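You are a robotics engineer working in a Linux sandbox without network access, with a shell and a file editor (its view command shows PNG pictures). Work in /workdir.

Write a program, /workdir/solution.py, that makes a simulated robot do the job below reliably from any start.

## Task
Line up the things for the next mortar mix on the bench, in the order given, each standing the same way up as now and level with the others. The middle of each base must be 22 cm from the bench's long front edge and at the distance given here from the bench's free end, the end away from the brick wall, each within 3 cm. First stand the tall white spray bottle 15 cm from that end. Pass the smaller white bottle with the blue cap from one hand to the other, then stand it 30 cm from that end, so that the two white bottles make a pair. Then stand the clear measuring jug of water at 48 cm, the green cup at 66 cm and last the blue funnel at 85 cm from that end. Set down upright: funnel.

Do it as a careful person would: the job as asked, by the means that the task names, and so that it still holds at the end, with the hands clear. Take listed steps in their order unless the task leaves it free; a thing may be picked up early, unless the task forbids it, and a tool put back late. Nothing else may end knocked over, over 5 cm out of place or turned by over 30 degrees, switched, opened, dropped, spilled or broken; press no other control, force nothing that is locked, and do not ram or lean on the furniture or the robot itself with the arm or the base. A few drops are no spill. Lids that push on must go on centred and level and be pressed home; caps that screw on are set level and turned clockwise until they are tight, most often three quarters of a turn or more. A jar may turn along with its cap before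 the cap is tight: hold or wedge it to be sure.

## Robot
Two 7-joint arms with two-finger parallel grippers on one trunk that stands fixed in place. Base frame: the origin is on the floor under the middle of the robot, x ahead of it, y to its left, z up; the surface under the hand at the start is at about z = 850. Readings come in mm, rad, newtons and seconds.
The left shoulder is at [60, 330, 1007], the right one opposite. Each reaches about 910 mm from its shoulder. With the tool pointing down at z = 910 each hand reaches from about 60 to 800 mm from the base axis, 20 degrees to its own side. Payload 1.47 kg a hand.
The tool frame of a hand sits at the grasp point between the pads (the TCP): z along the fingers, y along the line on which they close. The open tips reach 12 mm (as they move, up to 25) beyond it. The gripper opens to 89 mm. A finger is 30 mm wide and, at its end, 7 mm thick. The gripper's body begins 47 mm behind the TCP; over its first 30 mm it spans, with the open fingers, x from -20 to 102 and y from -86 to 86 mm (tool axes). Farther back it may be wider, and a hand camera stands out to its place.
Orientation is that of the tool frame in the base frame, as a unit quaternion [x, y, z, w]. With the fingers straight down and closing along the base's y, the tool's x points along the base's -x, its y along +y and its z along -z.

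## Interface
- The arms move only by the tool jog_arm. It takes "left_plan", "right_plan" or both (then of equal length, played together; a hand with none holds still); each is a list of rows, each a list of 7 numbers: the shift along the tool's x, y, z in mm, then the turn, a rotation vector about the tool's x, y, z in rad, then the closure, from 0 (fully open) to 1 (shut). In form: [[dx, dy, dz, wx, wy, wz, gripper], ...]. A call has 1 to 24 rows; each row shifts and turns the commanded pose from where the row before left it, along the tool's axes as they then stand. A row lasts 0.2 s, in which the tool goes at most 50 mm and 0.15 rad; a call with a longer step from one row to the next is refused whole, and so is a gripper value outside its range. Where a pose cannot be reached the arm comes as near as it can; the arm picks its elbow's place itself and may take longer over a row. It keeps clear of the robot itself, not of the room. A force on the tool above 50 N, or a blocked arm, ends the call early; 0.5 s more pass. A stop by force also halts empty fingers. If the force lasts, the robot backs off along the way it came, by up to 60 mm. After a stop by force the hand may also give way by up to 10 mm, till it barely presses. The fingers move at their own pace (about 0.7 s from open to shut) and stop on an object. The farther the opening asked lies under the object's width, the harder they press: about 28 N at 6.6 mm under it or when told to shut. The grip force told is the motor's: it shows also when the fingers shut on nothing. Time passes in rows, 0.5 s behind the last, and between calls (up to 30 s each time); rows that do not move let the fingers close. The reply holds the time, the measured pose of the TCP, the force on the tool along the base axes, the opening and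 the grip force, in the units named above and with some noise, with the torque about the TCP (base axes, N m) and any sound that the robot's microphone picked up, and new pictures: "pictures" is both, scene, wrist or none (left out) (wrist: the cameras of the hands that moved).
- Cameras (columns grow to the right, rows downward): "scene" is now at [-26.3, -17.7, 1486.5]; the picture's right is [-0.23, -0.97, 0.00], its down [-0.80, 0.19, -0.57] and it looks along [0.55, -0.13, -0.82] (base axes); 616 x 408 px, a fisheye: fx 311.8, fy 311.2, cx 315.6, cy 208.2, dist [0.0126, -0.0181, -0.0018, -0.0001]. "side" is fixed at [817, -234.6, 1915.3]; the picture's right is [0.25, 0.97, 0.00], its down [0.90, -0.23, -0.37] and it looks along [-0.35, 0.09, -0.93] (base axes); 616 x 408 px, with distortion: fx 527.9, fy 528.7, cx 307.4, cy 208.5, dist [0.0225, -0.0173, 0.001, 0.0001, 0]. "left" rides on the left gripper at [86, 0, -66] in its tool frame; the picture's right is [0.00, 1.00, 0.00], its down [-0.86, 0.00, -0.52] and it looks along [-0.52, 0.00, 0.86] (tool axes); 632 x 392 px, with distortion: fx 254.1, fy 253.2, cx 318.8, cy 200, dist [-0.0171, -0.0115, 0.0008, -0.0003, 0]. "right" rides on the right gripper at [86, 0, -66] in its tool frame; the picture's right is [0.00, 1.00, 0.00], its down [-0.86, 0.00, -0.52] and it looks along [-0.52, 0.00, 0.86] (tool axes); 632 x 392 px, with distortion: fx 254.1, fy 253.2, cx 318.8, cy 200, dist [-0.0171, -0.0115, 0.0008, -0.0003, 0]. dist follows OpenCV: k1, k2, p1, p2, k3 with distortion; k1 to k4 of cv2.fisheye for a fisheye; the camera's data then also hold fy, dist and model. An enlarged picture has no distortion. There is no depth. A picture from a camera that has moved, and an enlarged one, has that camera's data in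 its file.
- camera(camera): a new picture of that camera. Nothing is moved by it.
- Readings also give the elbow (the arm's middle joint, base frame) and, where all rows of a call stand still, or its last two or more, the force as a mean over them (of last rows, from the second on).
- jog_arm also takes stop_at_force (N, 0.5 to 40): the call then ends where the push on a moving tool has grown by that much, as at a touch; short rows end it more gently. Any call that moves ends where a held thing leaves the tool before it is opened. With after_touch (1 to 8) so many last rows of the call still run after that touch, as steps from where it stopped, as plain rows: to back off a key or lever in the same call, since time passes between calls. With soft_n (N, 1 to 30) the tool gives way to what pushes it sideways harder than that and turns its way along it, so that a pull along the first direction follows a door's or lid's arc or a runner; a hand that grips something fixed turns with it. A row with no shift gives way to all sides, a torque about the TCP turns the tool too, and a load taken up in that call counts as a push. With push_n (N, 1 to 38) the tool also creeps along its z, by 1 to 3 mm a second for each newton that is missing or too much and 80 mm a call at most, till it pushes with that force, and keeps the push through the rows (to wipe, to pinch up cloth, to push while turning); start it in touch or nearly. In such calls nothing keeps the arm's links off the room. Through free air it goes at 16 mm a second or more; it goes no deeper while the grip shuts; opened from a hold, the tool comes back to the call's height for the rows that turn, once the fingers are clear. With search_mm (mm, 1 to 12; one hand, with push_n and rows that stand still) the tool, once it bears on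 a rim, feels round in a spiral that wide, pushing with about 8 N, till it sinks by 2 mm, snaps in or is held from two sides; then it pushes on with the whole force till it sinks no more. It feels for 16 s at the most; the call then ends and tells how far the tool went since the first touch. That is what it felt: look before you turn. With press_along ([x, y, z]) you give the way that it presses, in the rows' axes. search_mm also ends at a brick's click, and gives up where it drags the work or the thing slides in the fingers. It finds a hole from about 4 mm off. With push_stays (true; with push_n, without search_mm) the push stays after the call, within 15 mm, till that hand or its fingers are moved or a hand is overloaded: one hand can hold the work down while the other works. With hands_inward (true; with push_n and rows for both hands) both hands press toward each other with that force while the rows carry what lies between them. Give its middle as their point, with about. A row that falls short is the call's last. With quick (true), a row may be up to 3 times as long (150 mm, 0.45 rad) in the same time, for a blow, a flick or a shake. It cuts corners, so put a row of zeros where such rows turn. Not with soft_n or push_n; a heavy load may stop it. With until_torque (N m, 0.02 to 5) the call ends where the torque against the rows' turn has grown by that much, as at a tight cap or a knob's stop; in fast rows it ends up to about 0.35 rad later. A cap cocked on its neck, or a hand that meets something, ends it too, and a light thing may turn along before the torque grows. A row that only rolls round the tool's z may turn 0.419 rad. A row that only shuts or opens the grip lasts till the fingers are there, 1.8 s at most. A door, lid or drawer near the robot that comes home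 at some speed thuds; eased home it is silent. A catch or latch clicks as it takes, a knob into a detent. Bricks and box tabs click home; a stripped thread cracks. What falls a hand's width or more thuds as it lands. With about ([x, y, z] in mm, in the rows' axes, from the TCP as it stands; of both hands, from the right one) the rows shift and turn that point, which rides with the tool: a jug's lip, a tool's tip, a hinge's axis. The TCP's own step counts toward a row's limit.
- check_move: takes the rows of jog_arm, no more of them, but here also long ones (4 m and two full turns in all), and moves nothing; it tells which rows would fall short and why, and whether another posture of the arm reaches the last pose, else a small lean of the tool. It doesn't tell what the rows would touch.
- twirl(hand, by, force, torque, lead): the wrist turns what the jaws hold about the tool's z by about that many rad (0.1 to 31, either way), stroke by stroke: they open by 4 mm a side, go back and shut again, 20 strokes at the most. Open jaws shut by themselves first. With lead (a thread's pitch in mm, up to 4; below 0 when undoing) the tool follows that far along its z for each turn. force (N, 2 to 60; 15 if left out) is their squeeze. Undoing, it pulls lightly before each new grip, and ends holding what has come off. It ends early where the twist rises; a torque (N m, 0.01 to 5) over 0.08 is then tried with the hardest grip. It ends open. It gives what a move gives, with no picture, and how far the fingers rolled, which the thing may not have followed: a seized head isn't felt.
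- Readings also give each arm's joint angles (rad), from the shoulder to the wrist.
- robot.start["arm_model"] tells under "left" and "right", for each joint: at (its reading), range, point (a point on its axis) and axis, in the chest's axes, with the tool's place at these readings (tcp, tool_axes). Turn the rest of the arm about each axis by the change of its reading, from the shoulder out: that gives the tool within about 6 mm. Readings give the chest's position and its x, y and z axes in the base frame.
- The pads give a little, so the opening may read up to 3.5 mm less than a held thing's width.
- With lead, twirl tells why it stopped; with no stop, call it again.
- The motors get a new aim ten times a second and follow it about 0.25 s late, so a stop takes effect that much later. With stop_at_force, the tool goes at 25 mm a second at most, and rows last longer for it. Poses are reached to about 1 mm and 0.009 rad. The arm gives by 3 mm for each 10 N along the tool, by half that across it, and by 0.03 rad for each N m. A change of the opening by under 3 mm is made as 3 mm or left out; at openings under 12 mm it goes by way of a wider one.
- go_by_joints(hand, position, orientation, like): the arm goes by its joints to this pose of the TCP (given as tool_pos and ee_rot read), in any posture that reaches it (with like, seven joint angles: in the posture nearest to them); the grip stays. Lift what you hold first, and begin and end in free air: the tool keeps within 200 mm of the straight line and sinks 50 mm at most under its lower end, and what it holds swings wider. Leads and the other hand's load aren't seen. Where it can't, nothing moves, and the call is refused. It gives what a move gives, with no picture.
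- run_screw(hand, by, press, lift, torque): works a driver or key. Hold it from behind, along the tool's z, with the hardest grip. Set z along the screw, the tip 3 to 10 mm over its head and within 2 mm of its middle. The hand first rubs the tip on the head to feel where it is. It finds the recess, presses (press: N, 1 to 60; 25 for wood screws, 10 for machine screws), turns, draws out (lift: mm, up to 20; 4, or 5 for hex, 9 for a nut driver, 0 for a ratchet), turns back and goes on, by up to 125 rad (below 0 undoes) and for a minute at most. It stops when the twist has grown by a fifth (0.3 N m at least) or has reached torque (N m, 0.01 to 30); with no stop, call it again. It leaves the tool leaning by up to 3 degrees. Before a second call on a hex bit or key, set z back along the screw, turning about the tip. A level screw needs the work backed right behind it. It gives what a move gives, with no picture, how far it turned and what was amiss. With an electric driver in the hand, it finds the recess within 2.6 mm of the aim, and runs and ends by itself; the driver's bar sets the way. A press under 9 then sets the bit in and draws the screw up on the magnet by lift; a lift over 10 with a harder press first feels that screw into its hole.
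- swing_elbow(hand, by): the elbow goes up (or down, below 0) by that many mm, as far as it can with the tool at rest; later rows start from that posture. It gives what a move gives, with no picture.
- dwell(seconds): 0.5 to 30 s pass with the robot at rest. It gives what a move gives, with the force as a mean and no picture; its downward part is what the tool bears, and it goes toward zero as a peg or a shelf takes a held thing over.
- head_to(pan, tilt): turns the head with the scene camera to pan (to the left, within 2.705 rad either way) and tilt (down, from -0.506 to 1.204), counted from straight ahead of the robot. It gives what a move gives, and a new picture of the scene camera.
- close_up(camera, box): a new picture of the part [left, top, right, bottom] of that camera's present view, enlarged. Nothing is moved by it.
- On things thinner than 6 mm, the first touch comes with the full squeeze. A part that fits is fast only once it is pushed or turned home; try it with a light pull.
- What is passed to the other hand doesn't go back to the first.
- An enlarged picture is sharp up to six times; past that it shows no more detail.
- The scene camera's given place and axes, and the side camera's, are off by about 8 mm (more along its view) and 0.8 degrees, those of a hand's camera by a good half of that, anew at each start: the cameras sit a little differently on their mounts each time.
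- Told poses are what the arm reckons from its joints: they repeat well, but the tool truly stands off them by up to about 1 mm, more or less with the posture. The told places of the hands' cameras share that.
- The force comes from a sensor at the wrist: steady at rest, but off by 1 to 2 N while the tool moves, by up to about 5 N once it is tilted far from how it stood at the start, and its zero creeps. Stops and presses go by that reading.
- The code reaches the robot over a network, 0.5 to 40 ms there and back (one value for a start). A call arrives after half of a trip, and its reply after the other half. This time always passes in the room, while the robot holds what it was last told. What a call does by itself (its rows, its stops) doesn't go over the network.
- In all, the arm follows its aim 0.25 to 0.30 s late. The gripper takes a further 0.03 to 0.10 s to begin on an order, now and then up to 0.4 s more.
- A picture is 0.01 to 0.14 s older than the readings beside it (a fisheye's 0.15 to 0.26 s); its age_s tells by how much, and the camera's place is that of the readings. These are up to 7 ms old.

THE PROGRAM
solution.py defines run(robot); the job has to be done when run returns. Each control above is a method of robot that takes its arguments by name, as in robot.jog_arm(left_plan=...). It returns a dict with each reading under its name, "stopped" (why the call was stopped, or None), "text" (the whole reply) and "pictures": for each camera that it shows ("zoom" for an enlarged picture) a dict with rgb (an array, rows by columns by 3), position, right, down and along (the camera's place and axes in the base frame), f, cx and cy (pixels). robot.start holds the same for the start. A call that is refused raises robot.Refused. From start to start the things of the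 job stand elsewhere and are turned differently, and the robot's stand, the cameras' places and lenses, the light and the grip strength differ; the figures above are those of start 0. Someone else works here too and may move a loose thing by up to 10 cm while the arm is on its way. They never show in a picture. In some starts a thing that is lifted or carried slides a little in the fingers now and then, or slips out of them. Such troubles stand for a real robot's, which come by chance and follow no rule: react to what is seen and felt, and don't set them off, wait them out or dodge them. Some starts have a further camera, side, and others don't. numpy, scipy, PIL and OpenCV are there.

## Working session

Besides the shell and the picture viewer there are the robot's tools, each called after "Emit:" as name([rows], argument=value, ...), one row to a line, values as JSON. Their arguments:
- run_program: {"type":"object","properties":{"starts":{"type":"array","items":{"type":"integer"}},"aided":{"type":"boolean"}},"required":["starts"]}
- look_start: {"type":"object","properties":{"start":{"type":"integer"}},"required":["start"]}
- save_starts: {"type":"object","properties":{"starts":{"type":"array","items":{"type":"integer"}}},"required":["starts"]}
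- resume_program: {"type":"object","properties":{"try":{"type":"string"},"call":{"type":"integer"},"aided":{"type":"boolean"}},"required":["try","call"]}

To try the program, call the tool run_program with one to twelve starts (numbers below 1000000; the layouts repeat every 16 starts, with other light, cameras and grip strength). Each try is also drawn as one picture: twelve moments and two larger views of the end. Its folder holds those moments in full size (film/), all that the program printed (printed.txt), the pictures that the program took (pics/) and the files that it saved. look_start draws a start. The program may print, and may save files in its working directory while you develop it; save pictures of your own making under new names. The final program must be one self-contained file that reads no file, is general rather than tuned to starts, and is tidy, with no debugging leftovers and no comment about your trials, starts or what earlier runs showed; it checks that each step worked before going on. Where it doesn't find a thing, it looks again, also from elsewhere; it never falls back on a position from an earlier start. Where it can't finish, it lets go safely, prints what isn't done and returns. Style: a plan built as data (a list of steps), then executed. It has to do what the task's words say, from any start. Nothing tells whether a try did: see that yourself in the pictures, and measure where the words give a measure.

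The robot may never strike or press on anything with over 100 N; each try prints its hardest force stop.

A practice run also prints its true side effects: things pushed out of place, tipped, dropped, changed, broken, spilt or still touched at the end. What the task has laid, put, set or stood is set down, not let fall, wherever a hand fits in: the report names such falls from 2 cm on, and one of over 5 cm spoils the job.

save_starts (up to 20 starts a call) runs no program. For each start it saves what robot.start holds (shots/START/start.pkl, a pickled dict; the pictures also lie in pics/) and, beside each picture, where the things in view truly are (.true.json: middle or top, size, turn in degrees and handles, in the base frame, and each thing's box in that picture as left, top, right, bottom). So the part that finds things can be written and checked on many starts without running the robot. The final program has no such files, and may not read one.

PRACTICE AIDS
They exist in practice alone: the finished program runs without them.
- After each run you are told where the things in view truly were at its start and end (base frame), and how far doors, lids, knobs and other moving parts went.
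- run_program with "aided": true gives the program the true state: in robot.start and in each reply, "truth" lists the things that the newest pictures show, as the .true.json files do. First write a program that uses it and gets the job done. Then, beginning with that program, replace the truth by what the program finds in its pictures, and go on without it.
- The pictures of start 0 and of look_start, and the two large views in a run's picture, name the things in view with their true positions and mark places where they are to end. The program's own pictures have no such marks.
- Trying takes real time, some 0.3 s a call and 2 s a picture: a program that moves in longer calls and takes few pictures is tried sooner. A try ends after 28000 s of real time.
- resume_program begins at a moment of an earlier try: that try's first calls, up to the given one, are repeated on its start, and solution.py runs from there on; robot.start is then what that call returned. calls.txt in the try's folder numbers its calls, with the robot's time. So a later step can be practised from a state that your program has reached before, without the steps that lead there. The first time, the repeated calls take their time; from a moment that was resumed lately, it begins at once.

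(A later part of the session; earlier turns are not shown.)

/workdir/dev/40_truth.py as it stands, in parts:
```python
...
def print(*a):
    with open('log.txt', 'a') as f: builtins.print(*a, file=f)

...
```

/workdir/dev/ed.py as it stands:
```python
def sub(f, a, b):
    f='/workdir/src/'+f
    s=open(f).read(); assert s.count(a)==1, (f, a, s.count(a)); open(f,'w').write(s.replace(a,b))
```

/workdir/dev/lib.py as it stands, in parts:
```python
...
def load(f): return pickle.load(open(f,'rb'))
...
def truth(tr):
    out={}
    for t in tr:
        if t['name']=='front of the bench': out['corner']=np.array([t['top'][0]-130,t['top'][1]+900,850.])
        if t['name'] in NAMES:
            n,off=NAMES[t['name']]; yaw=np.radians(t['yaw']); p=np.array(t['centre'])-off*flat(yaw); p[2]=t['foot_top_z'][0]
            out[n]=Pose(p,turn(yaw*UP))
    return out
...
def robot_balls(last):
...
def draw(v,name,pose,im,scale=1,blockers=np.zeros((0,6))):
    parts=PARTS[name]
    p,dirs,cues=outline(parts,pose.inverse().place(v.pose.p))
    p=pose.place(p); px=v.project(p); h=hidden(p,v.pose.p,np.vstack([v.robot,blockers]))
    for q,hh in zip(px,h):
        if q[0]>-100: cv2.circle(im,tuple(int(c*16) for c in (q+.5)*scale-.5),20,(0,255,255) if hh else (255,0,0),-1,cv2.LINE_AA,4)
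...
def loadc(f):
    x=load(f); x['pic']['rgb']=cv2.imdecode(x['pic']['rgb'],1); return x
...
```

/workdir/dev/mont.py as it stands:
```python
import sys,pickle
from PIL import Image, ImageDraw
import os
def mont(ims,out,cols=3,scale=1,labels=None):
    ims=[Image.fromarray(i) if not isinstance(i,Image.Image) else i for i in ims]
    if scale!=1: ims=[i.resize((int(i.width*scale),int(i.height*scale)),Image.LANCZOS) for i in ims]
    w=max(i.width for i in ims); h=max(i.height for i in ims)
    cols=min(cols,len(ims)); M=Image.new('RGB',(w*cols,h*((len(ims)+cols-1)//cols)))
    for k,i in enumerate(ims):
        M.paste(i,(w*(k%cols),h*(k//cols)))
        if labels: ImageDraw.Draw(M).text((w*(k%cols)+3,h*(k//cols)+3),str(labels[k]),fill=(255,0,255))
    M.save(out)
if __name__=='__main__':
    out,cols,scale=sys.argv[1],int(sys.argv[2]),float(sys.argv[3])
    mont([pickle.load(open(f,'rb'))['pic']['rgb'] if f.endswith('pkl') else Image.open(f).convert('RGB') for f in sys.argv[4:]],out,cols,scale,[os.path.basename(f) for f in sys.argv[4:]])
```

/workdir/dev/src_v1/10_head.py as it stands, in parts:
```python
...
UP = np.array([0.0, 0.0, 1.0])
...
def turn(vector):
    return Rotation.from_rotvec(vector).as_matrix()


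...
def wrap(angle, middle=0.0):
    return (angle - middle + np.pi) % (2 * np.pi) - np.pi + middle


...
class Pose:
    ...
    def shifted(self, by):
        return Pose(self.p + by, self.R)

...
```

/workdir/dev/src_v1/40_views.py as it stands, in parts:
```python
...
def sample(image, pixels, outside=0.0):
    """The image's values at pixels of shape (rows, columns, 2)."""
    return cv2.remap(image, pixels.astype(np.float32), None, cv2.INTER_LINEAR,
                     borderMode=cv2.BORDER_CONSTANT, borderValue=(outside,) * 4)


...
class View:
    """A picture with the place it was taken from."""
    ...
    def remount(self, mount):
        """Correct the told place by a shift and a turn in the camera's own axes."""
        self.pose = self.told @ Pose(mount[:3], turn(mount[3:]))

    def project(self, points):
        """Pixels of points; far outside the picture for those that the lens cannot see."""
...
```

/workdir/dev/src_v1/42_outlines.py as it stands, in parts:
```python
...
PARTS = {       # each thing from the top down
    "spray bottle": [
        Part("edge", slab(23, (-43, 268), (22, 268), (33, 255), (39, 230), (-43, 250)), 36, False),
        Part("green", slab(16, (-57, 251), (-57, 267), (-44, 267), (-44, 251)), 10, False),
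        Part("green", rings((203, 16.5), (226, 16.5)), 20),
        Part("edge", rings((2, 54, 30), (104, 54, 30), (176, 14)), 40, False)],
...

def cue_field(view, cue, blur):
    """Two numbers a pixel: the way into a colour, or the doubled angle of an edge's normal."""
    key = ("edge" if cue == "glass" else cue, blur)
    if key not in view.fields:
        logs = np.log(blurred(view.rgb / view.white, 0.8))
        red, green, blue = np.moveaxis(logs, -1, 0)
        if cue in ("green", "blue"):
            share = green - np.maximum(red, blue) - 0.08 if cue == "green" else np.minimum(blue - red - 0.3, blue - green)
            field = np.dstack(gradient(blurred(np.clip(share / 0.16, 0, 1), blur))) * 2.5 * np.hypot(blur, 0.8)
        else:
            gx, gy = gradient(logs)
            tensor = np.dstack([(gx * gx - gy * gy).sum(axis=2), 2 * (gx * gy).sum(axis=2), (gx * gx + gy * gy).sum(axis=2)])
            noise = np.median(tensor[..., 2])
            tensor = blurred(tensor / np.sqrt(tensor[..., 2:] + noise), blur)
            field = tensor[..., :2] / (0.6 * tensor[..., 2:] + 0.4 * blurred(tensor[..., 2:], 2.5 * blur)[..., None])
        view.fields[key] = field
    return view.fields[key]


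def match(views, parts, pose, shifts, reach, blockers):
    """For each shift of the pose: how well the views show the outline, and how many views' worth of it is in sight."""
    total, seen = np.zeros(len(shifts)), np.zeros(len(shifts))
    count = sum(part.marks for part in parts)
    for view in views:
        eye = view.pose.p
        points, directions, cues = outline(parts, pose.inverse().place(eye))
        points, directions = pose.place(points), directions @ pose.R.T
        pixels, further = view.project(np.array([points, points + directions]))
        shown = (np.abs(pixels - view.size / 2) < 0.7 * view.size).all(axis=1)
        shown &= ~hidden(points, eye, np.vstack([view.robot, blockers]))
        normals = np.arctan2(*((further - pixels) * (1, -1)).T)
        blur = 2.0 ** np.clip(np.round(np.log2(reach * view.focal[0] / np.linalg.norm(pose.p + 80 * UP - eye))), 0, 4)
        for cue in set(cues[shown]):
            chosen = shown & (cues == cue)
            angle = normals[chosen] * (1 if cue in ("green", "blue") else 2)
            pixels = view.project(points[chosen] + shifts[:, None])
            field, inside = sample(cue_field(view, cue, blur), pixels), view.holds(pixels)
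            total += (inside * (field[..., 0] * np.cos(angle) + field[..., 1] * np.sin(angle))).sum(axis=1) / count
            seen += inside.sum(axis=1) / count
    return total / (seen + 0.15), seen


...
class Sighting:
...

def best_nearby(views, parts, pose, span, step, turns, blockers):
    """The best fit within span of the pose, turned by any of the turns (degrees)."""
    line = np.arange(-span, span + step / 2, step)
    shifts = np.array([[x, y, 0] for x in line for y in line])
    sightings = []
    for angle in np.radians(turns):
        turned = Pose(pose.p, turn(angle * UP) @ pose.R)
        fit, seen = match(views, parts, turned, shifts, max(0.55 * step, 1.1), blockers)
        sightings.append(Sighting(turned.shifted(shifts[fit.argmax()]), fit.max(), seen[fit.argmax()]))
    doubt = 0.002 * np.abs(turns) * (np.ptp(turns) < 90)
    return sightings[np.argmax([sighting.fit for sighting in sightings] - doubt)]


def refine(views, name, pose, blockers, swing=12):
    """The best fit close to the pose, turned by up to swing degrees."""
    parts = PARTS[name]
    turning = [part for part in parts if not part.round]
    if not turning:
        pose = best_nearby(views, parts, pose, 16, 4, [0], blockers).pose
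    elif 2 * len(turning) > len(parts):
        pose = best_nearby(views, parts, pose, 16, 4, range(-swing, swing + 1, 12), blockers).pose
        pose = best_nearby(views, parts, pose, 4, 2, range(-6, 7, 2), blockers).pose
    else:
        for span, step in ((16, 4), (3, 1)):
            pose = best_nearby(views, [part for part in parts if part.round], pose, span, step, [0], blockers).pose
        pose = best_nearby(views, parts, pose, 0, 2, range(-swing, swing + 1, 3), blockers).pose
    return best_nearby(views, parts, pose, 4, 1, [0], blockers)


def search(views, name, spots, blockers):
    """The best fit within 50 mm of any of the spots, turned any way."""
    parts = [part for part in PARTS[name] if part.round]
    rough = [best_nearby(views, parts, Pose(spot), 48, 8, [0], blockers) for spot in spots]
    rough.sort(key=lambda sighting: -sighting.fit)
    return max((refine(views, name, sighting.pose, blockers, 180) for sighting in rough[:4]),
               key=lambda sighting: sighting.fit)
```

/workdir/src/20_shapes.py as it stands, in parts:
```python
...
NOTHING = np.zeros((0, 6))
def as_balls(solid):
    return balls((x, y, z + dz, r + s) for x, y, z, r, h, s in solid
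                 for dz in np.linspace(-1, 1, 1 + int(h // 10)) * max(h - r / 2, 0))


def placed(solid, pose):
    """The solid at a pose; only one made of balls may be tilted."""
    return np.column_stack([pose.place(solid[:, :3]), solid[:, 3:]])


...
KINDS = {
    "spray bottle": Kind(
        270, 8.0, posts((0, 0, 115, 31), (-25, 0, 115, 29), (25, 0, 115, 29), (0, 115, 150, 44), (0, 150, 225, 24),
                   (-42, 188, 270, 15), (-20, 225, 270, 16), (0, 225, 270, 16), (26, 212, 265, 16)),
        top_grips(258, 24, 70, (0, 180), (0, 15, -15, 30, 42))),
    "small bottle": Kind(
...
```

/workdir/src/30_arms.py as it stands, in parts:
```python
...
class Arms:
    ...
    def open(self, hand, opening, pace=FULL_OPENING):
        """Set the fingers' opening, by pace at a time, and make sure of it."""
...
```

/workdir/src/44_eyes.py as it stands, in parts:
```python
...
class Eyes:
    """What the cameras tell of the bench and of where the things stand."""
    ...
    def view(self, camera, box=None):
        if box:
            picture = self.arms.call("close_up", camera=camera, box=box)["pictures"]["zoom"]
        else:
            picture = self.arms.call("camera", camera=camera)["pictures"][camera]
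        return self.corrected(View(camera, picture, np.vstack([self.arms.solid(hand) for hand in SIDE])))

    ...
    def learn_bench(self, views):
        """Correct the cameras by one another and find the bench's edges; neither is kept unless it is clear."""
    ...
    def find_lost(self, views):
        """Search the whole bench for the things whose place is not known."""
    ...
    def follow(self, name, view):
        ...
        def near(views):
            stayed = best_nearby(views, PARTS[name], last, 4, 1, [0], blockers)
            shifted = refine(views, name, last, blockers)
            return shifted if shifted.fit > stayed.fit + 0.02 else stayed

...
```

```bash
cd /workdir; grep -v "trigger\|bottle cap" runs/015_start27/log.txt | sed -n '/== small bottle call 4/,/== cup/p' | cut -c1-170 | head -90; grep -B6 -A8 "jug is not" runs/015_start36/log.txt | cut -c1-150; grep "found jug" runs/015*/log.txt
```

```text
== small bottle call 49 t 77.8
   meeting [469.  51. 850.] 0 180
   take right az 0 cost 0.0 [  0.   0. 163.] at [ 436. -247.  850.]
     see 57 small bottle right fit 0.78 seen 0.9 shift 1 err [-2. -0.  0.] 0
     see 60 small bottle right fit 0.73 seen 0.9 shift 1 err [-3. -0.  0.] 0
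   gripped 61 37.7 27.2 [0.1, 0.6, 0.1] [-0.2 -0.3  0.4  2.2  0.1  1.2  0.1]
    . 62 t 101.4 right [ 436. -247. 1054.] F [-0.1, -0.1, -3.2] gap 37.7 27.9 in-hand err [ 1. -0. -1.]
   route room 39 corners 6
   STOP 66 stopped in row 5 (right hand): the held thing left the tool; the commanded pose is now the measured one
    . 66 t 104.4 right [ 506. -176. 1054.] F [0.1, 0.0, 0.3] gap 26.4 0.0 in-hand err [  0.   5. -41.]
small bottle: the right hand stopped 1 mm short (stopped in row 5 (right hand): the held thing left the tool; the commanded pose is now the measured one)
   let go 67 right [ 506. -176. 1042.] [-0.3, -0.4, 1.0] 0.0
     see 71 small bottle right fit 0.76 seen 0.9 shift 7 err [-2. -0.  0.] 0
== small bottle call 73 t 112.3
   meeting [469.  51. 850.] 0 180
   take right az 0 cost 0.0 [  0.   0. 163.] at [ 504. -169.  850.]
     see 78 small bottle right fit 0.82 seen 0.9 shift 0 err [-2. -0.  0.] 0
     see 81 small bottle right fit 0.65 seen 0.9 shift 1 err [-3. -0.  0.] 0
   gripped 82 37.7 26.5 [-0.3, -0.2, 0.1] [-0.1 -0.   0.5  1.9  0.   1.2  0.3]
    . 83 t 129.9 right [ 504. -168. 1053.] F [0.2, 0.0, -2.9] gap 37.7 26.6 in-hand err [ 1.  0. -0.]
   route room 39 corners 5
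    . 87 t 133.2 right [ 543. -109. 1053.] F [-0.1, 0.0, -2.8] gap 37.7 25.7 in-hand err [ 2. -0. -3.]
    . 88 t 134.9 right [ 536.  -23. 1054.] F [0.4, -0.3, -3.2] gap 37.7 25.6 in-hand err [ 1. -0. -3.]
    . 89 t 136.6 right [ 484.   41. 1052.] F [0.1, -0.2, -2.8] gap 37.7 25.3 in-hand err [ 1. -1. -4.]
    . 90 t 137.7 right [ 469.   52. 1054.] F [-0.3, 0.0, -2.8] gap 37.7 25.7 in-hand err [ 2.  0. -3.]
   take left az 180 cost 0.0 [-4.  0. 92.] at [469.  52. 891.]
    . 91 t 140.0 right [ 469.   52. 1054.] F [-0.1, -0.1, -2.9] gap 37.7 25.2 in-hand err [ 2.  0. -3.]
    . 93 t 145.8 right [ 469.   52. 1054.] F [-0.3, 0.1, -2.9] gap 37.7 25.6 in-hand err [ 2.  0. -3.]
     see 95 small bottle left fit 0.39 seen 1.4 shift 1 err [-1. -1.  3.] 0
    . 96 t 148.6 right [ 469.   52. 1054.] F [0.1, -0.1, -3.2] gap 37.7 25.5 in-hand err [ 2.  0. -3.]
    . 97 t 152.1 right [ 469.   52. 1054.] F [-0.4, 0.1, -3.2] gap 37.7 25.4 in-hand err [ 2.  0. -3.]
     see 99 small bottle left fit 0.39 seen 0.8 shift 2 err [ 1. -1.  3.] 0
    . 100 t 154.3 right [ 469.   52. 1054.] F [0.1, -0.1, -3.3] gap 37.7 25.7 in-hand err [ 1. -0. -4.]
   gripped 100 69.6 28.3 [0.7, -0.5, 3.5] [-0.6 -0.7  1.3  2.6  0.   0.  -2.2]
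    . 101 t 156.3 right [ 470.   52. 1054.] F [-0.2, 0.1, 0.1] gap 75.1 0.1 in-hand err [ 2. -0. -4.]
   let go 101 right [ 470.   52. 1054.] [-0.2, 0.1, 0.1] 75.1
    . 103 t 157.8 left [466.  51. 982.] F [0.8, -0.5, 3.5] gap 69.6 28.3 in-hand err [ 2.  1. -3.]
    . 105 t 161.8 left [466.  51. 982.] F [0.8, -0.5, 3.6] gap 69.6 28.1 in-hand err [ 2.  1. -3.]
   route room 39 corners 2
    . 109 t 164.5 left [536. 121. 982.] F [0.7, -0.8, 3.5] gap 69.6 28.2 in-hand err [ 2.  1. -3.]
    . 110 t 166.2 left [577. 201. 983.] F [1.1, -0.7, 3.1] gap 69.6 28.7 in-hand err [ 1.  1. -4.]
    . 111 t 167.1 left [576. 201. 982.] F [1.0, -0.6, 3.5] gap 69.6 27.6 in-hand err [ 1.  1. -4.]
      * truth small bottle moved [  1.   0. -36.] tilt 0 z [850.0, 1015.0] t 169.7
   let go 112 left [577. 201. 945.] [0.4, -0.7, 3.7] 69.6
     see 117 small bottle left fit 0.58 seen 1.7 shift 4 err [ 2. -1.  0.] 0
== jug call 119 t 174.2
   take right az 81 cost 0.0 [-56.   9. 123.] at [ 696. -154.  850.]
     see 127 jug right fit 0.59 seen 1.8 shift 2 err [-0. -0.  0.] 0
jug: the jug is not where it was
== jug call 131 t 192.6
   take right az -45 cost 0.0 [-40. -40. 123.] at [ 696. -152.  850.]
     see 136 jug right fit 0.57 seen 1.9 shift 1 err [ 1. -0.  0.] 0
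     see 140 jug right fit 0.61 seen 1.5 shift 1 err [-0. -0.  0.] 0
   gripped 141 6.1 27.8 [-0.6, 0.2, 0.0] [ 0.2  0.4  0.1  1.4 -0.   1.2  1. ]
    . 142 t 208.8 right [ 657. -191. 1002.] F [0.7, 0.1, -4.6] gap 6.1 27.0 in-hand err [-1. -1. -2.]
   route room 62 corners 5
    . 145 t 211.2 right [ 580. -177. 1003.] F [-0.2, 0.2, -4.3] gap 6.1 27.7 in-hand err [-1. -2. -3.]
    . 146 t 212.9 right [ 557. -115. 1002.] F [0.2, -0.2, -4.1] gap 6.1 27.6 in-hand err [-1. -1. -3.]
    . 147 t 214.6 right [ 545.  -33. 1002.] F [0.2, -0.1, -4.5] gap 6.1 27.4 in-hand err [-2. -0. -2.]
    . 148 t 215.7 right [ 538.  -18. 1003.] F [0.0, 0.2, -4.3] gap 6.1 27.5 in-hand err [-1. -1. -3.]
      * truth jug moved [  2.   0. -28.] tilt 1 z [849.0, 997.0] t 217.9
   let go 149 right [539. -19. 974.] [0.3, -0.4, -3.3] 6.1
     see 154 jug right fit 0.63 seen 1.8 shift 2 err [-0. -0.  0.] 1
== cup call 156 t 222.8
      * truth bottle cap moved [  0.   1. -39.] tilt 0 z [1002.0, 1018.0] t 154.9
   let go 92 left [575. 250. 943.] [-0.6, 0.1, -0.4] 69.6
     see 97 small bottle left fit 0.57 seen 1.8 shift 1 err [ 1. -0.  0.] 0
== jug call 99 t 159.1
   take right az 93 cost 0.0 [-56.  -3. 123.] at [ 708. -136.  850.]
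     see 107 jug right fit 0.66 seen 1.7 shift 1 err [-0. -1.  0.] 0
jug: the jug is not where it was
== jug call 111 t 176.8
   take right az -60 cost 0.0 [-49. -28. 123.] at [ 708. -135.  850.]
     see 115 jug right fit 0.67 seen 0.9 shift 1 err [-0. -2.  0.] 0
     see 119 jug right fit 0.57 seen 1.4 shift 1 err [-0. -1.  0.] 0
   gripped 120 5.2 26.8 [0.1, 0.4, 0.2] [ 0.5  0.5 -0.3  1.4  0.1  1.2  1.2]
    . 121 t 192.5 right [ 658. -164. 1002.] F [-0.2, 0.0, -4.7] gap 5.2 27.0 in-hand err [-1.  1. -3.]
   route room 44 corners 5
    . 124 t 195.0 right [ 584. -157. 1002.] F [-0.4, 0.3, -4.2] gap 5.2 27.0 in-hand err [-2.  0. -2.]
runs/015_start22/log.txt:   found jug 0.68 seen 6.0 err [-0.  0.  0.] 0
runs/015_start24/log.txt:   found jug 0.69 seen 5.5 err [-1.  2.  0.] 0
runs/015_start26/log.txt:   found jug 0.64 seen 3.6 err [-1. -3.  0.] 0
runs/015_start27/log.txt:   found jug 0.64 seen 4.9 err [-0. -2.  0.] 126
runs/015_start28/log.txt:   found jug 0.66 seen 6.1 err [ 1. -1.  0.] 0
runs/015_start29/log.txt:   found jug 0.67 seen 6.3 err [2. 1. 0.] 0
runs/015_start32/log.txt:   found jug 0.68 seen 5.4 err [0. 1. 0.] 0
runs/015_start35/log.txt:   found jug 0.62 seen 4.5 err [-0. -1.  0.] 0
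runs/015_start36/log.txt:   found jug 0.66 seen 4.3 err [-0. -2.  0.] 138
runs/015_start37/log.txt:   found jug 0.60 seen 3.0 err [-1. -0.  0.] 174
runs/015_start41/log.txt:   found jug 0.67 seen 6.0 err [-0.  0.  0.] 0
```

```bash
cd /workdir; for s in 27 36 37 22; do ls runs/015_start$s/c00[012]*.pkl | xargs -n1 basename | tr '\n' ' '; echo; done; cat > dev/t_yaw.py <<'EOF'
exec(open('/workdir/dev/lib.py').read())
import resource
def tour_views(d):
    mounts,whites=load(d+'/cal2.pkl'); vs=[]; tr={}
    for f in sorted(glob.glob(d+'/c0*.pkl'))[:9]:
        x=loadc(f); v=View(x['cam'],x['pic'],robot_balls(x['last'])); v.remount(mounts[x['cam']]); v.white=whites[x['cam']]; vs.append(v)
        for k,p in truth(x['truth'] or []).items(): tr.setdefault(k,p)
    return vs,tr
def blk(tr,name): return np.vstack([NOTHING]+[as_balls(placed(KINDS[o].solid,p)) for o,p in tr.items() if o in KINDS and o!=name and o!='jug'])
if __name__=='__main__':
    for d in sys.argv[1:]:
        vs,tr=tour_views(d); p=tr['jug']; b=blk(tr,'jug')
        parts=PARTS['jug']
        fits=[match(vs,parts,Pose(p.p,turn(np.radians(a)*UP)@p.R),np.zeros((1,3)),1.1,b)[0][0] for a in range(-180,180,6)]
        print(d,len(vs),' '.join(f'{100*f:.0f}' for f in fits), 'best',np.argmax(fits)*6-180)
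        ims=[]
        for v in vs:
            im=np.uint8(np.clip(v.rgb-6,0,255)).copy(); im=cv2.resize(im,None,fx=2,fy=2); draw(v,'jug',p,im,2,b)
            c=(v.project(p.p+70*UP)*2).astype(int); c=np.clip(c,150,np.array(im.shape[1::-1])-150)
            ims.append(im[c[1]-150:c[1]+150,c[0]-150:c[0]+150])
        cv2.imwrite('/tmp/y_'+d[-2:]+'.png',np.vstack([np.hstack(ims[:5]),np.hstack(ims[5:]+[0*ims[0]]*(10-len(ims)))])[...,::-1])
    print(resource.getrusage(0).ru_maxrss/1e3)
EOF
python dev/t_yaw.py runs/015_start27 runs/015_start36 runs/015_start37 runs/015_start22
```

```text
c0008.pkl c0011.pkl c0014.pkl c0017.pkl c0020.pkl c0023.pkl c0024.pkl c0025.pkl c0026.pkl 
c0008.pkl c0011.pkl c0014.pkl c0017.pkl c0020.pkl c0023.pkl c0024.pkl c0025.pkl c0026.pkl 
c0008.pkl c0011.pkl c0014.pkl c0017.pkl c0020.pkl c0023.pkl c0024.pkl c0025.pkl c0026.pkl 
c0008.pkl c0011.pkl c0014.pkl c0017.pkl c0020.pkl c0023.pkl c0024.pkl c0025.pkl c0026.pkl 
runs/015_start27 9 54 54 53 53 54 54 54 53 56 54 55 55 55 55 52 54 52 51 50 50 51 50 50 51 53 54 56 55 56 56 61 56 54 54 53 53 54 54 55 55 54 56 55 57 56 58 58 58 60 61 60 61 59 59 58 59 55 56 55 54 best 0
runs/015_start36 9 59 61 57 58 58 58 56 58 55 57 58 57 54 56 53 53 51 53 50 51 50 51 50 52 51 53 51 53 54 56 62 57 54 57 55 54 56 55 56 56 55 56 60 59 60 62 60 61 61 62 62 64 63 65 64 62 62 61 61 61 best 138
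runs/015_start37 9 55 55 53 53 52 53 51 51 51 51 51 50 50 48 48 47 48 47 44 42 46 43 44 44 44 45 46 49 49 51 58 53 50 53 49 50 48 49 50 52 51 52 55 51 53 51 52 53 53 53 52 53 51 54 53 55 56 58 57 57 best 0
runs/015_start22 9 59 59 59 59 60 60 61 58 61 60 60 61 60 60 58 59 57 57 57 58 57 57 56 57 58 57 60 59 61 61 68 61 60 60 58 56 55 56 57 57 56 58 59 59 59 60 58 59 60 58 60 61 60 60 60 61 60 60 61 59 best 0
249.02
```

```bash
cd /workdir; python dev/mont.py /tmp/m.png 1 1 /tmp/y_36.png /tmp/y_37.png
```

```text
(no output)
```

View /tmp/m.png

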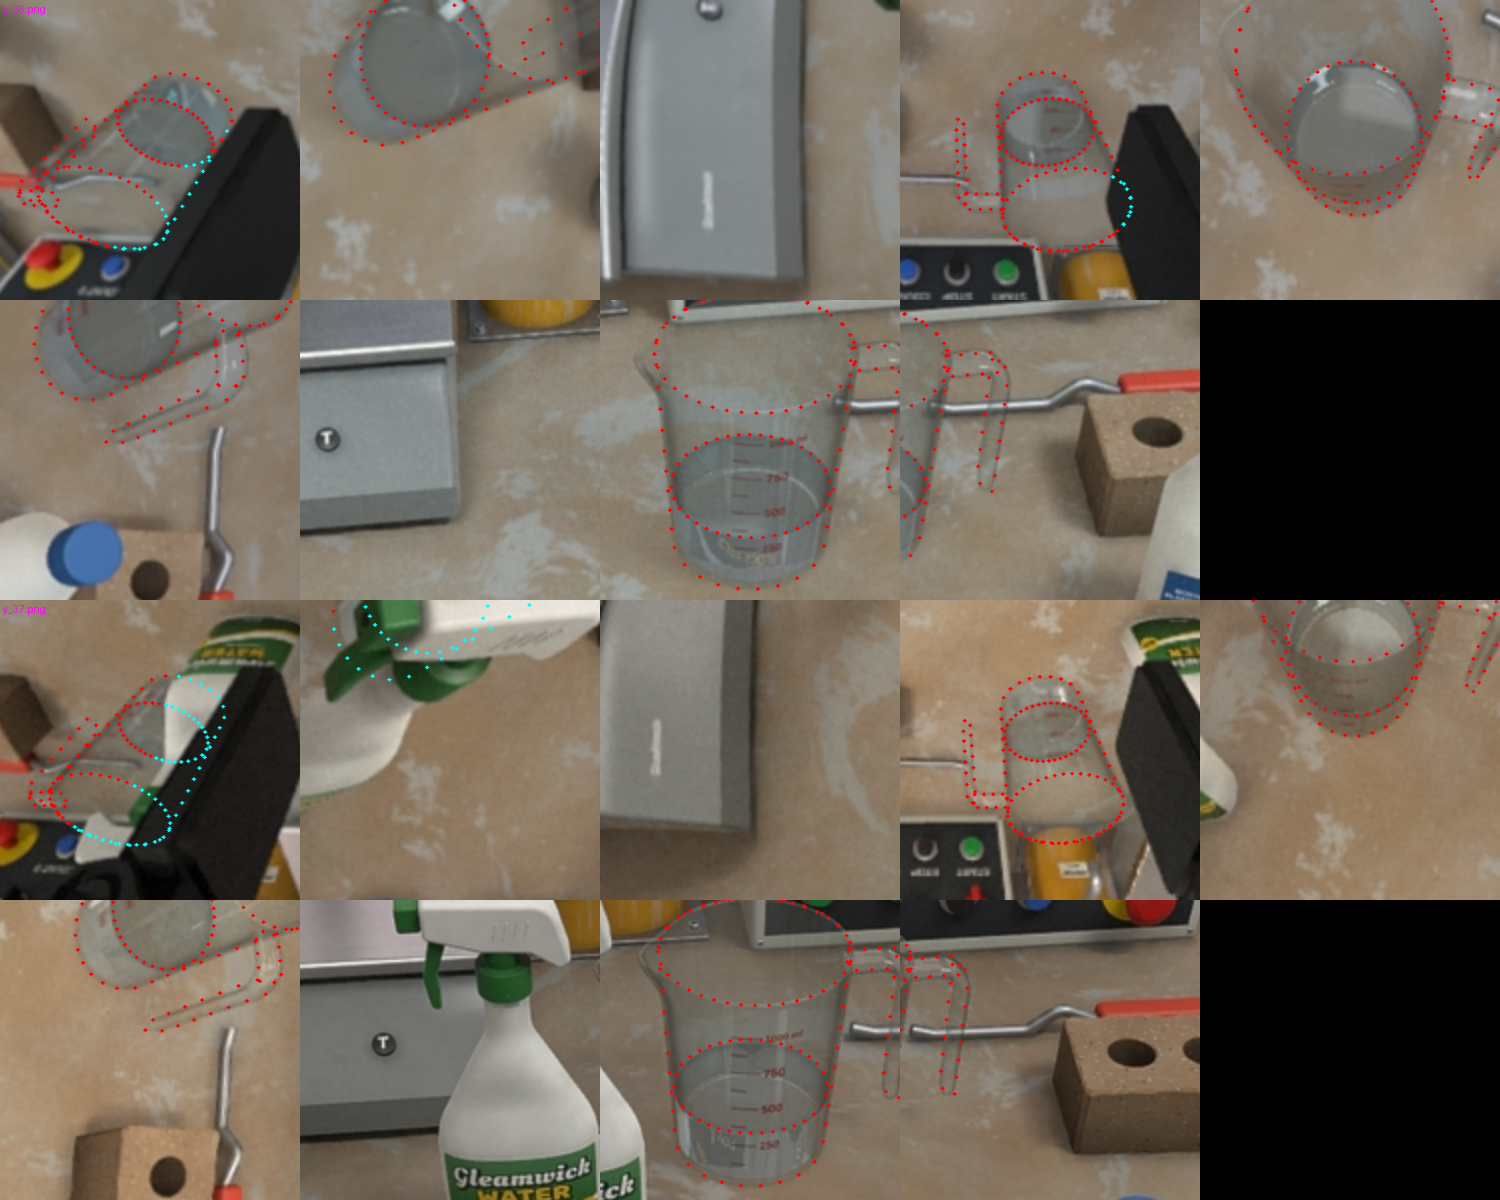

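```bash
cd /workdir; python - <<'EOF'
import sys; sys.path.insert(0,'dev')
from ed import sub
f='42_outlines.py'
sub(f,'''def best_nearby(views, parts, pose, span, step, turns, blockers):
    """The best fit within span of the pose, turned by any of the turns (degrees)."""
    line = np.arange(-span, span + step / 2, step)
    shifts = np.array([[x, y, 0] for x in line for y in line])
    sightings = []
    for angle in np.radians(turns):
        turned = Pose(pose.p, turn(angle * UP) @ pose.R)
        fit, seen = match(views, parts, turned, shifts, max(0.55 * step, 1.1), blockers)
        sightings.append(Sighting(turned.shifted(shifts[fit.argmax()]), fit.max(), seen[fit.argmax()]))
    doubt = 0.002 * np.abs(turns) * (np.ptp(turns) < 90)
    return sightings[np.argmax([sighting.fit for sighting in sightings] - doubt)]
''','''def best_nearby(views, parts, pose, span, step, blockers):
    """The best fit within span of the pose."""
    line = np.arange(-span, span + step / 2, step)
    shifts = np.array([[x, y, 0] for x in line for y in line])
    fit, seen = match(views, parts, pose, shifts, max(0.55 * step, 1.1), blockers)
    return Sighting(pose.shifted(shifts[fit.argmax()]), fit.max(), seen[fit.argmax()])


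def best_turned(views, parts, pose, span, step, turns, blockers, flank=0):
    """The pose that fits best when turned by one of the turns (degrees); small turns are kept as small as may be.

    A small part such as a handle shows as a narrow peak: it counts by how it stands out from flank turns further on.
    """
    sightings = [best_nearby(views, parts, Pose(pose.p, turn(angle * UP) @ pose.R), span, step, blockers)
                 for angle in np.radians(turns)]
    fits = np.array([sighting.fit for sighting in sightings])
    if flank:
        fits = fits - np.maximum(np.roll(fits, flank), np.roll(fits, -flank))
    elif np.ptp(turns) < 90:
        fits = fits - 0.002 * np.abs(turns)
    return sightings[fits.argmax()].pose
''')
sub(f,'''        pose = best_nearby(views, parts, pose, 16, 4, [0], blockers).pose
    elif 2 * len(turning) > len(parts):
        pose = best_nearby(views, parts, pose, 16, 4, range(-swing, swing + 1, 12), blockers).pose
        pose = best_nearby(views, parts, pose, 4, 2, range(-6, 7, 2), blockers).pose
    else:
        for span, step in ((16, 4), (3, 1)):
            pose = best_nearby(views, [part for part in parts if part.round], pose, span, step, [0], blockers).pose
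        pose = best_nearby(views, parts, pose, 0, 2, range(-swing, swing + 1, 3), blockers).pose
    return best_nearby(views, parts, pose, 4, 1, [0], blockers)
''','''        pose = best_nearby(views, parts, pose, 16, 4, blockers).pose
    elif 2 * len(turning) > len(parts):
        pose = best_turned(views, parts, pose, 16, 4, range(-swing, swing + 1, 12), blockers)
        pose = best_turned(views, parts, pose, 4, 2, range(-6, 7, 2), blockers)
    else:
        for span, step in ((16, 4), (3, 1)):
            pose = best_nearby(views, [part for part in parts if part.round], pose, span, step, blockers).pose
        pose = best_turned(views, parts, pose, 0, 2, range(-swing, swing + 1, 3), blockers, flank=4 * (swing == 180))
    return best_nearby(views, parts, pose, 4, 1, blockers)
''')
sub(f,'48, 8, [0], blockers','48, 8, blockers')
sub('44_eyes.py','4, 1, [0], blockers','4, 1, blockers')
EOF
cat > dev/t_find.py <<'EOF'
exec(open('/workdir/dev/t_yaw.py').read().split("if __name__")[0])
for d in sys.argv[1:]:
    vs,tr=tour_views(d); out=[]
    for n in ('jug','funnel'):
        p=tr[n]; s=refine(vs,n,Pose(p.p+(3,-4,0)),blk(tr,n),180)
        out.append(f'{n} {s.fit:.2f} {np.round(s.pose.p-p.p)[:2]} {np.degrees(wrap(s.pose.yaw-p.yaw)):.0f}')
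    print(d[5:],*out,sum(f.nbytes for v in vs for f in v.fields.values())//1e6,flush=True)
EOF
(python dev/t_find.py runs/014* runs/010* > /tmp/a.txt & python dev/t_find.py runs/015* > /tmp/b.txt; wait); cat /tmp/a.txt /tmp/b.txt
```

```text
014_start16 jug 0.70 [0. 0.] 0 funnel 0.75 [0. 0.] 0 90.0
014_start17 jug 0.68 [ 2. -1.] 0 funnel 0.81 [ 1. -2.] 0 90.0
014_start18 jug 0.66 [-1. -1.] 0 funnel 0.73 [0. 0.] 0 90.0
014_start31 jug 0.65 [1. 0.] 3 funnel 0.81 [1. 0.] -2 86.0
014_start38 jug 0.65 [ 1. -1.] 0 funnel 0.73 [2. 0.] 0 90.0
014_start46 jug 0.56 [ 4. -1.] 0 funnel 0.75 [ 1. -1.] 0 87.0
010_start19 jug 0.62 [-1.  0.] 0 funnel 0.72 [1. 0.] -1 90.0
010_start20 jug 0.65 [-2.  1.] 0 funnel 0.74 [0. 0.] 0 94.0
010_start25 jug 0.68 [1. 0.] 0 funnel 0.75 [1. 0.] 2 90.0
010_start31 jug 0.66 [2. 0.] 3 funnel 0.80 [1. 0.] -2 86.0
010_start38 jug 0.67 [1. 0.] 0 funnel 0.71 [2. 0.] 0 90.0
010_start46 jug 0.55 [ 4. -1.] 0 funnel 0.76 [ 1. -1.] 0 87.0
015_start22 jug 0.68 [0. 0.] 0 funnel 0.75 [0. 0.] 0 90.0
015_start23 jug 0.69 [-1.  1.] 0 funnel 0.74 [0. 0.] 0 92.0
015_start24 jug 0.69 [-1.  1.] 0 funnel 0.75 [0. 1.] 0 90.0
015_start26 jug 0.65 [ 0. -2.] 0 funnel 0.68 [ 1. -1.] -1 94.0
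015_start27 jug 0.64 [ 0. -2.] 0 funnel 0.73 [-1. -1.] 2 90.0
015_start28 jug 0.66 [ 0. -1.] 0 funnel 0.70 [ 1. -1.] 0 84.0
015_start29 jug 0.65 [1. 1.] 3 funnel 0.79 [1. 0.] 0 90.0
015_start32 jug 0.67 [0. 0.] 0 funnel 0.78 [ 1. -1.] 0 90.0
015_start35 jug 0.62 [-1. -1.] 0 funnel 0.72 [-1. -2.] 2 90.0
015_start36 jug 0.64 [-1. -1.] 0 funnel 0.74 [ 0. -1.] 0 90.0
015_start37 jug 0.59 [-1.  0.] 0 funnel 0.76 [-1. -1.] 0 90.0
015_start41 jug 0.67 [0. 0.] 0 funnel 0.73 [0. 0.] 2 90.0
```

```bash
cd /workdir; cat > dev/t_mem.py <<'EOF'
exec(open('/workdir/dev/t_yaw.py').read().split("if __name__")[0])
def m(t): print(t, round(resource.getrusage(0).ru_maxrss/1e3), round(time.process_time(),1), flush=True)
m('import')
d=sys.argv[1]; vs,tr=tour_views(d)
for v in vs: v.remount(np.zeros(6))
m('views')
e=Eyes(None); e.learn_bench(vs); m('bench')
print(e.bench.corner-tr['corner'])
e.find_lost(vs); m('find')
print({n:np.round(p.p-tr[n].p)[:2].tolist() for n,p in e.poses.items()})
print(sum(f.nbytes for v in vs for f in v.fields.values())//1e6, {k:(f.dtype,f.shape) for k,f in vs[0].fields.items()}, vs[-1].rgb.shape)
EOF
python dev/t_mem.py runs/015_start23
```

```text
import 116 0.5
views 157 0.6
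bench 229 10.8
[-3.8689933  -1.12778713  0.        ]
find 469 24.2
{'spray bottle': [-0.0, 0.0], 'small bottle': [-0.0, 0.0], 'jug': [-0.0, 1.0], 'funnel': [0.0, 0.0], 'cup': [0.0, 1.0]}
295.0 {(np.str_('green'), np.float64(2.0)): (dtype('float64'), (392, 632, 2)), (np.str_('green'), np.float64(4.0)): (dtype('float64'), (392, 632, 2)), (np.str_('green'), np.float64(1.0)): (dtype('float64'), (392, 632, 2)), (np.str_('edge'), np.float64(1.0)): (dtype('float32'), (392, 632, 2)), (np.str_('edge'), np.float64(2.0)): (dtype('float32'), (392, 632, 2)), (np.str_('blue'), np.float64(2.0)): (dtype('float64'), (392, 632, 2)), (np.str_('edge'), np.float64(4.0)): (dtype('float32'), (392, 632, 2)), (np.str_('blue'), np.float64(4.0)): (dtype('float64'), (392, 632, 2)), (np.str_('blue'), np.float64(1.0)): (dtype('float64'), (392, 632, 2))} (616, 616, 3)
```

```bash
cd /workdir; python - <<'EOF'
import sys; sys.path.insert(0,'dev')
from ed import sub
f='42_outlines.py'
sub(f,'''def cue_field(view, cue, blur):
    """Two numbers a pixel: the way into a colour, or the doubled angle of an edge's normal."""
    key = ("edge" if cue == "glass" else cue, blur)
''','''def cue_at(view, cue, blur, pixels):
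    """Two numbers a pixel: the way into a colour, or the doubled angle of an edge's normal."""
    key, stride = ("edge" if cue == "glass" else cue, blur), int(max(blur / 2, 1))
''')
sub(f,'''        view.fields[key] = field
    return view.fields[key]
''','''        view.fields[key] = field[::stride, ::stride].astype(np.float32)
    return sample(view.fields[key], pixels / stride)
''')
sub(f,'sample(cue_field(view, cue, blur), pixels), view','cue_at(view, cue, blur, pixels), view')
EOF
python dev/t_mem.py runs/015_start23 | head -7; python dev/t_mem.py runs/015_start37 | head -7
```

```text
import 116 0.6
views 157 0.7
bench 230 11.8
[-3.8689933  -1.12778713  0.        ]
find 316 24.8
{'spray bottle': [-0.0, 0.0], 'small bottle': [-0.0, 0.0], 'jug': [-0.0, 1.0], 'funnel': [0.0, 0.0], 'cup': [0.0, 1.0]}
138.0 {(np.str_('green'), np.float64(2.0)): (dtype('float32'), (392, 632, 2)), (np.str_('green'), np.float64(4.0)): (dtype('float32'), (196, 316, 2)), (np.str_('green'), np.float64(1.0)): (dtype('float32'), (392, 632, 2)), (np.str_('edge'), np.float64(1.0)): (dtype('float32'), (392, 632, 2)), (np.str_('blue'), np.float64(2.0)): (dtype('float32'), (392, 632, 2)), (np.str_('edge'), np.float64(2.0)): (dtype('float32'), (392, 632, 2)), (np.str_('blue'), np.float64(4.0)): (dtype('float32'), (196, 316, 2)), (np.str_('edge'), np.float64(4.0)): (dtype('float32'), (196, 316, 2)), (np.str_('blue'), np.float64(1.0)): (dtype('float32'), (392, 632, 2))} (616, 616, 3)
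import 116 0.5
views 152 0.6
bench 227 11.8
[-1.  1.  0.]
find 308 26.1
{'spray bottle': [-1.0, -0.0], 'small bottle': [-1.0, -1.0], 'jug': [-1.0, -0.0], 'funnel': [-1.0, -1.0], 'cup': [-1.0, -1.0]}
135.0 {(np.str_('green'), np.float64(2.0)): (dtype('float32'), (392, 632, 2)), (np.str_('green'), np.float64(1.0)): (dtype('float32'), (392, 632, 2)), (np.str_('edge'), np.float64(1.0)): (dtype('float32'), (392, 632, 2)), (np.str_('blue'), np.float64(2.0)): (dtype('float32'), (392, 632, 2)), (np.str_('edge'), np.float64(2.0)): (dtype('float32'), (392, 632, 2)), (np.str_('blue'), np.float64(1.0)): (dtype('float32'), (392, 632, 2))} (616, 616, 3)
```

```bash
cd /workdir; grep -v "trigger\|bottle cap" runs/015_start26/log.txt | sed -n '/== small bottle call/,/== jug/p' | cut -c1-170 | uniq | head -70; grep -h "meeting" runs/01[45]*/log.txt | sort | uniq -c
```

```text
== small bottle call 70 t 90.4
   meeting [519.  96. 850.] 0 180
   take right az 0 cost 0.8 [  0.   0. 163.] at [ 631. -236.  850.]
     see 78 small bottle right fit 0.58 seen 0.9 shift 1 err [-2. -2.  0.] 0
     see 82 small bottle right fit 0.56 seen 1.9 shift 2 err [-0. -1.  0.] 0
      * truth small bottle moved [ 1. -3.  1.] tilt 0 z [850.0, 1015.0] t 114.6
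   gripped 83 36.7 28.1 [-0.7, -0.7, 3.9] [-0.1  0.1  0.3  1.9 -0.1  0.8  0.2]
    . 84 t 116.1 right [ 630. -237. 1052.] F [0.1, -0.2, -2.9] gap 36.7 27.6 in-hand err [ 3.  0. -2.]
   route room 40 corners 3
    . 88 t 118.8 right [ 630. -142. 1052.] F [0.1, -0.2, -2.9] gap 36.7 28.0 in-hand err [ 3. -0. -2.]
    . 89 t 120.5 right [ 621.  -53. 1052.] F [-0.1, -0.4, -2.8] gap 36.7 27.8 in-hand err [ 4.  0. -3.]
    . 90 t 122.2 right [ 578.   28. 1052.] F [-0.2, -0.1, -3.3] gap 36.7 27.4 in-hand err [ 4. -0. -2.]
    . 91 t 123.9 right [ 519.   97. 1052.] F [-0.3, -0.4, -3.2] gap 36.7 27.6 in-hand err [ 3. -0. -2.]
    . 92 t 125.5 right [ 519.   97. 1052.] F [-0.1, -0.1, -3.1] gap 36.7 28.0 in-hand err [ 4. -1. -2.]
   take left az -180 cost 0.0 [-4. -0. 92.] at [518.  98. 889.]
    . 93 t 127.7 right [ 519.   97. 1052.] F [-0.2, -0.2, -3.1] gap 36.7 27.8 in-hand err [ 4. -1. -2.]
    . 95 t 134.3 right [ 519.   97. 1052.] F [-0.3, -0.1, -2.9] gap 36.7 27.5 in-hand err [ 4. -1. -2.]
    . 96 t 136.1 right [ 519.   97. 1052.] F [-0.2, -0.1, -2.9] gap 36.7 28.4 in-hand err [ 4. -1. -2.]
     see 97 small bottle left fit 0.59 seen 0.9 shift 10 err [6. 0. 2.] 0
    . 98 t 137.3 right [ 519.   97. 1052.] F [-0.4, 0.1, -2.9] gap 36.7 28.3 in-hand err [ 4. -1. -2.]
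    . 99 t 140.8 right [ 519.   97. 1052.] F [-0.3, -0.1, -2.9] gap 36.7 27.6 in-hand err [ 4. -1. -2.]
     see 100 small bottle left fit 0.64 seen 0.4 shift 1 err [5. 1. 2.] 0
    . 101 t 142.8 right [ 519.   97. 1052.] F [-0.8, 0.3, -3.6] gap 36.7 28.2 in-hand err [ 4. -1. -2.]
   gripped 101 68.3 27.9 [-3.5, -1.6, 2.9] [-0.8 -0.6  1.3  2.6 -0.3 -0.1 -2.1]
    . 102 t 144.8 right [ 519.   97. 1052.] F [-0.3, -0.2, -0.1] gap 75.1 0.0 in-hand err [ 4. -0. -3.]
   let go 102 right [ 519.   97. 1052.] [-0.3, -0.2, -0.1] 75.1
    . 104 t 146.3 left [524.  97. 980.] F [-3.8, -0.9, 2.6] gap 68.3 27.4 in-hand err [-6. -0. -2.]
    . 106 t 152.2 left [524.  97. 980.] F [-3.7, -1.3, 2.5] gap 68.3 28.6 in-hand err [-6. -0. -2.]
   route room 45 corners 2
    . 110 t 155.7 left [583. 164. 980.] F [-3.9, -1.0, 2.9] gap 68.3 27.5 in-hand err [-6. -0. -2.]
    . 111 t 157.4 left [624. 246. 981.] F [-4.2, -1.4, 2.6] gap 68.3 27.5 in-hand err [-6. -0. -2.]
    . 112 t 158.4 left [625. 246. 980.] F [-3.7, -1.1, 2.7] gap 68.3 28.1 in-hand err [-5. -1. -2.]
      * truth small bottle moved [  2.   1. -37.] tilt 0 z [850.0, 1015.0] t 161.1
   let go 113 left [626. 247. 944.] [-3.9, -1.2, 2.7] 68.3
     see 118 small bottle left fit 0.44 seen 1.8 shift 2 err [ 2. -1.  0.] 0
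== jug call 120 t 166.5
      1    meeting [417.  52. 850.] 0 180
      2    meeting [419.  49. 850.] 0 180
      1    meeting [419.  51. 850.] 0 180
      1    meeting [419.  53. 850.] 0 180
      1    meeting [429.  49. 850.] 0 180
      2    meeting [429.  50. 850.] 0 180
      1    meeting [429.  98. 850.] 15 -165
      1    meeting [431.  48. 850.] 0 180
      1    meeting [431.  51. 850.] 0 180
      1    meeting [469.  47. 850.] 0 180
      2    meeting [469.  51. 850.] 0 180
      1    meeting [479.  48. 850.] 0 180
      1    meeting [479.  51. 850.] 0 180
      1    meeting [509. 100. 850.] 0 180
      1    meeting [519.  96. 850.] 0 180
```

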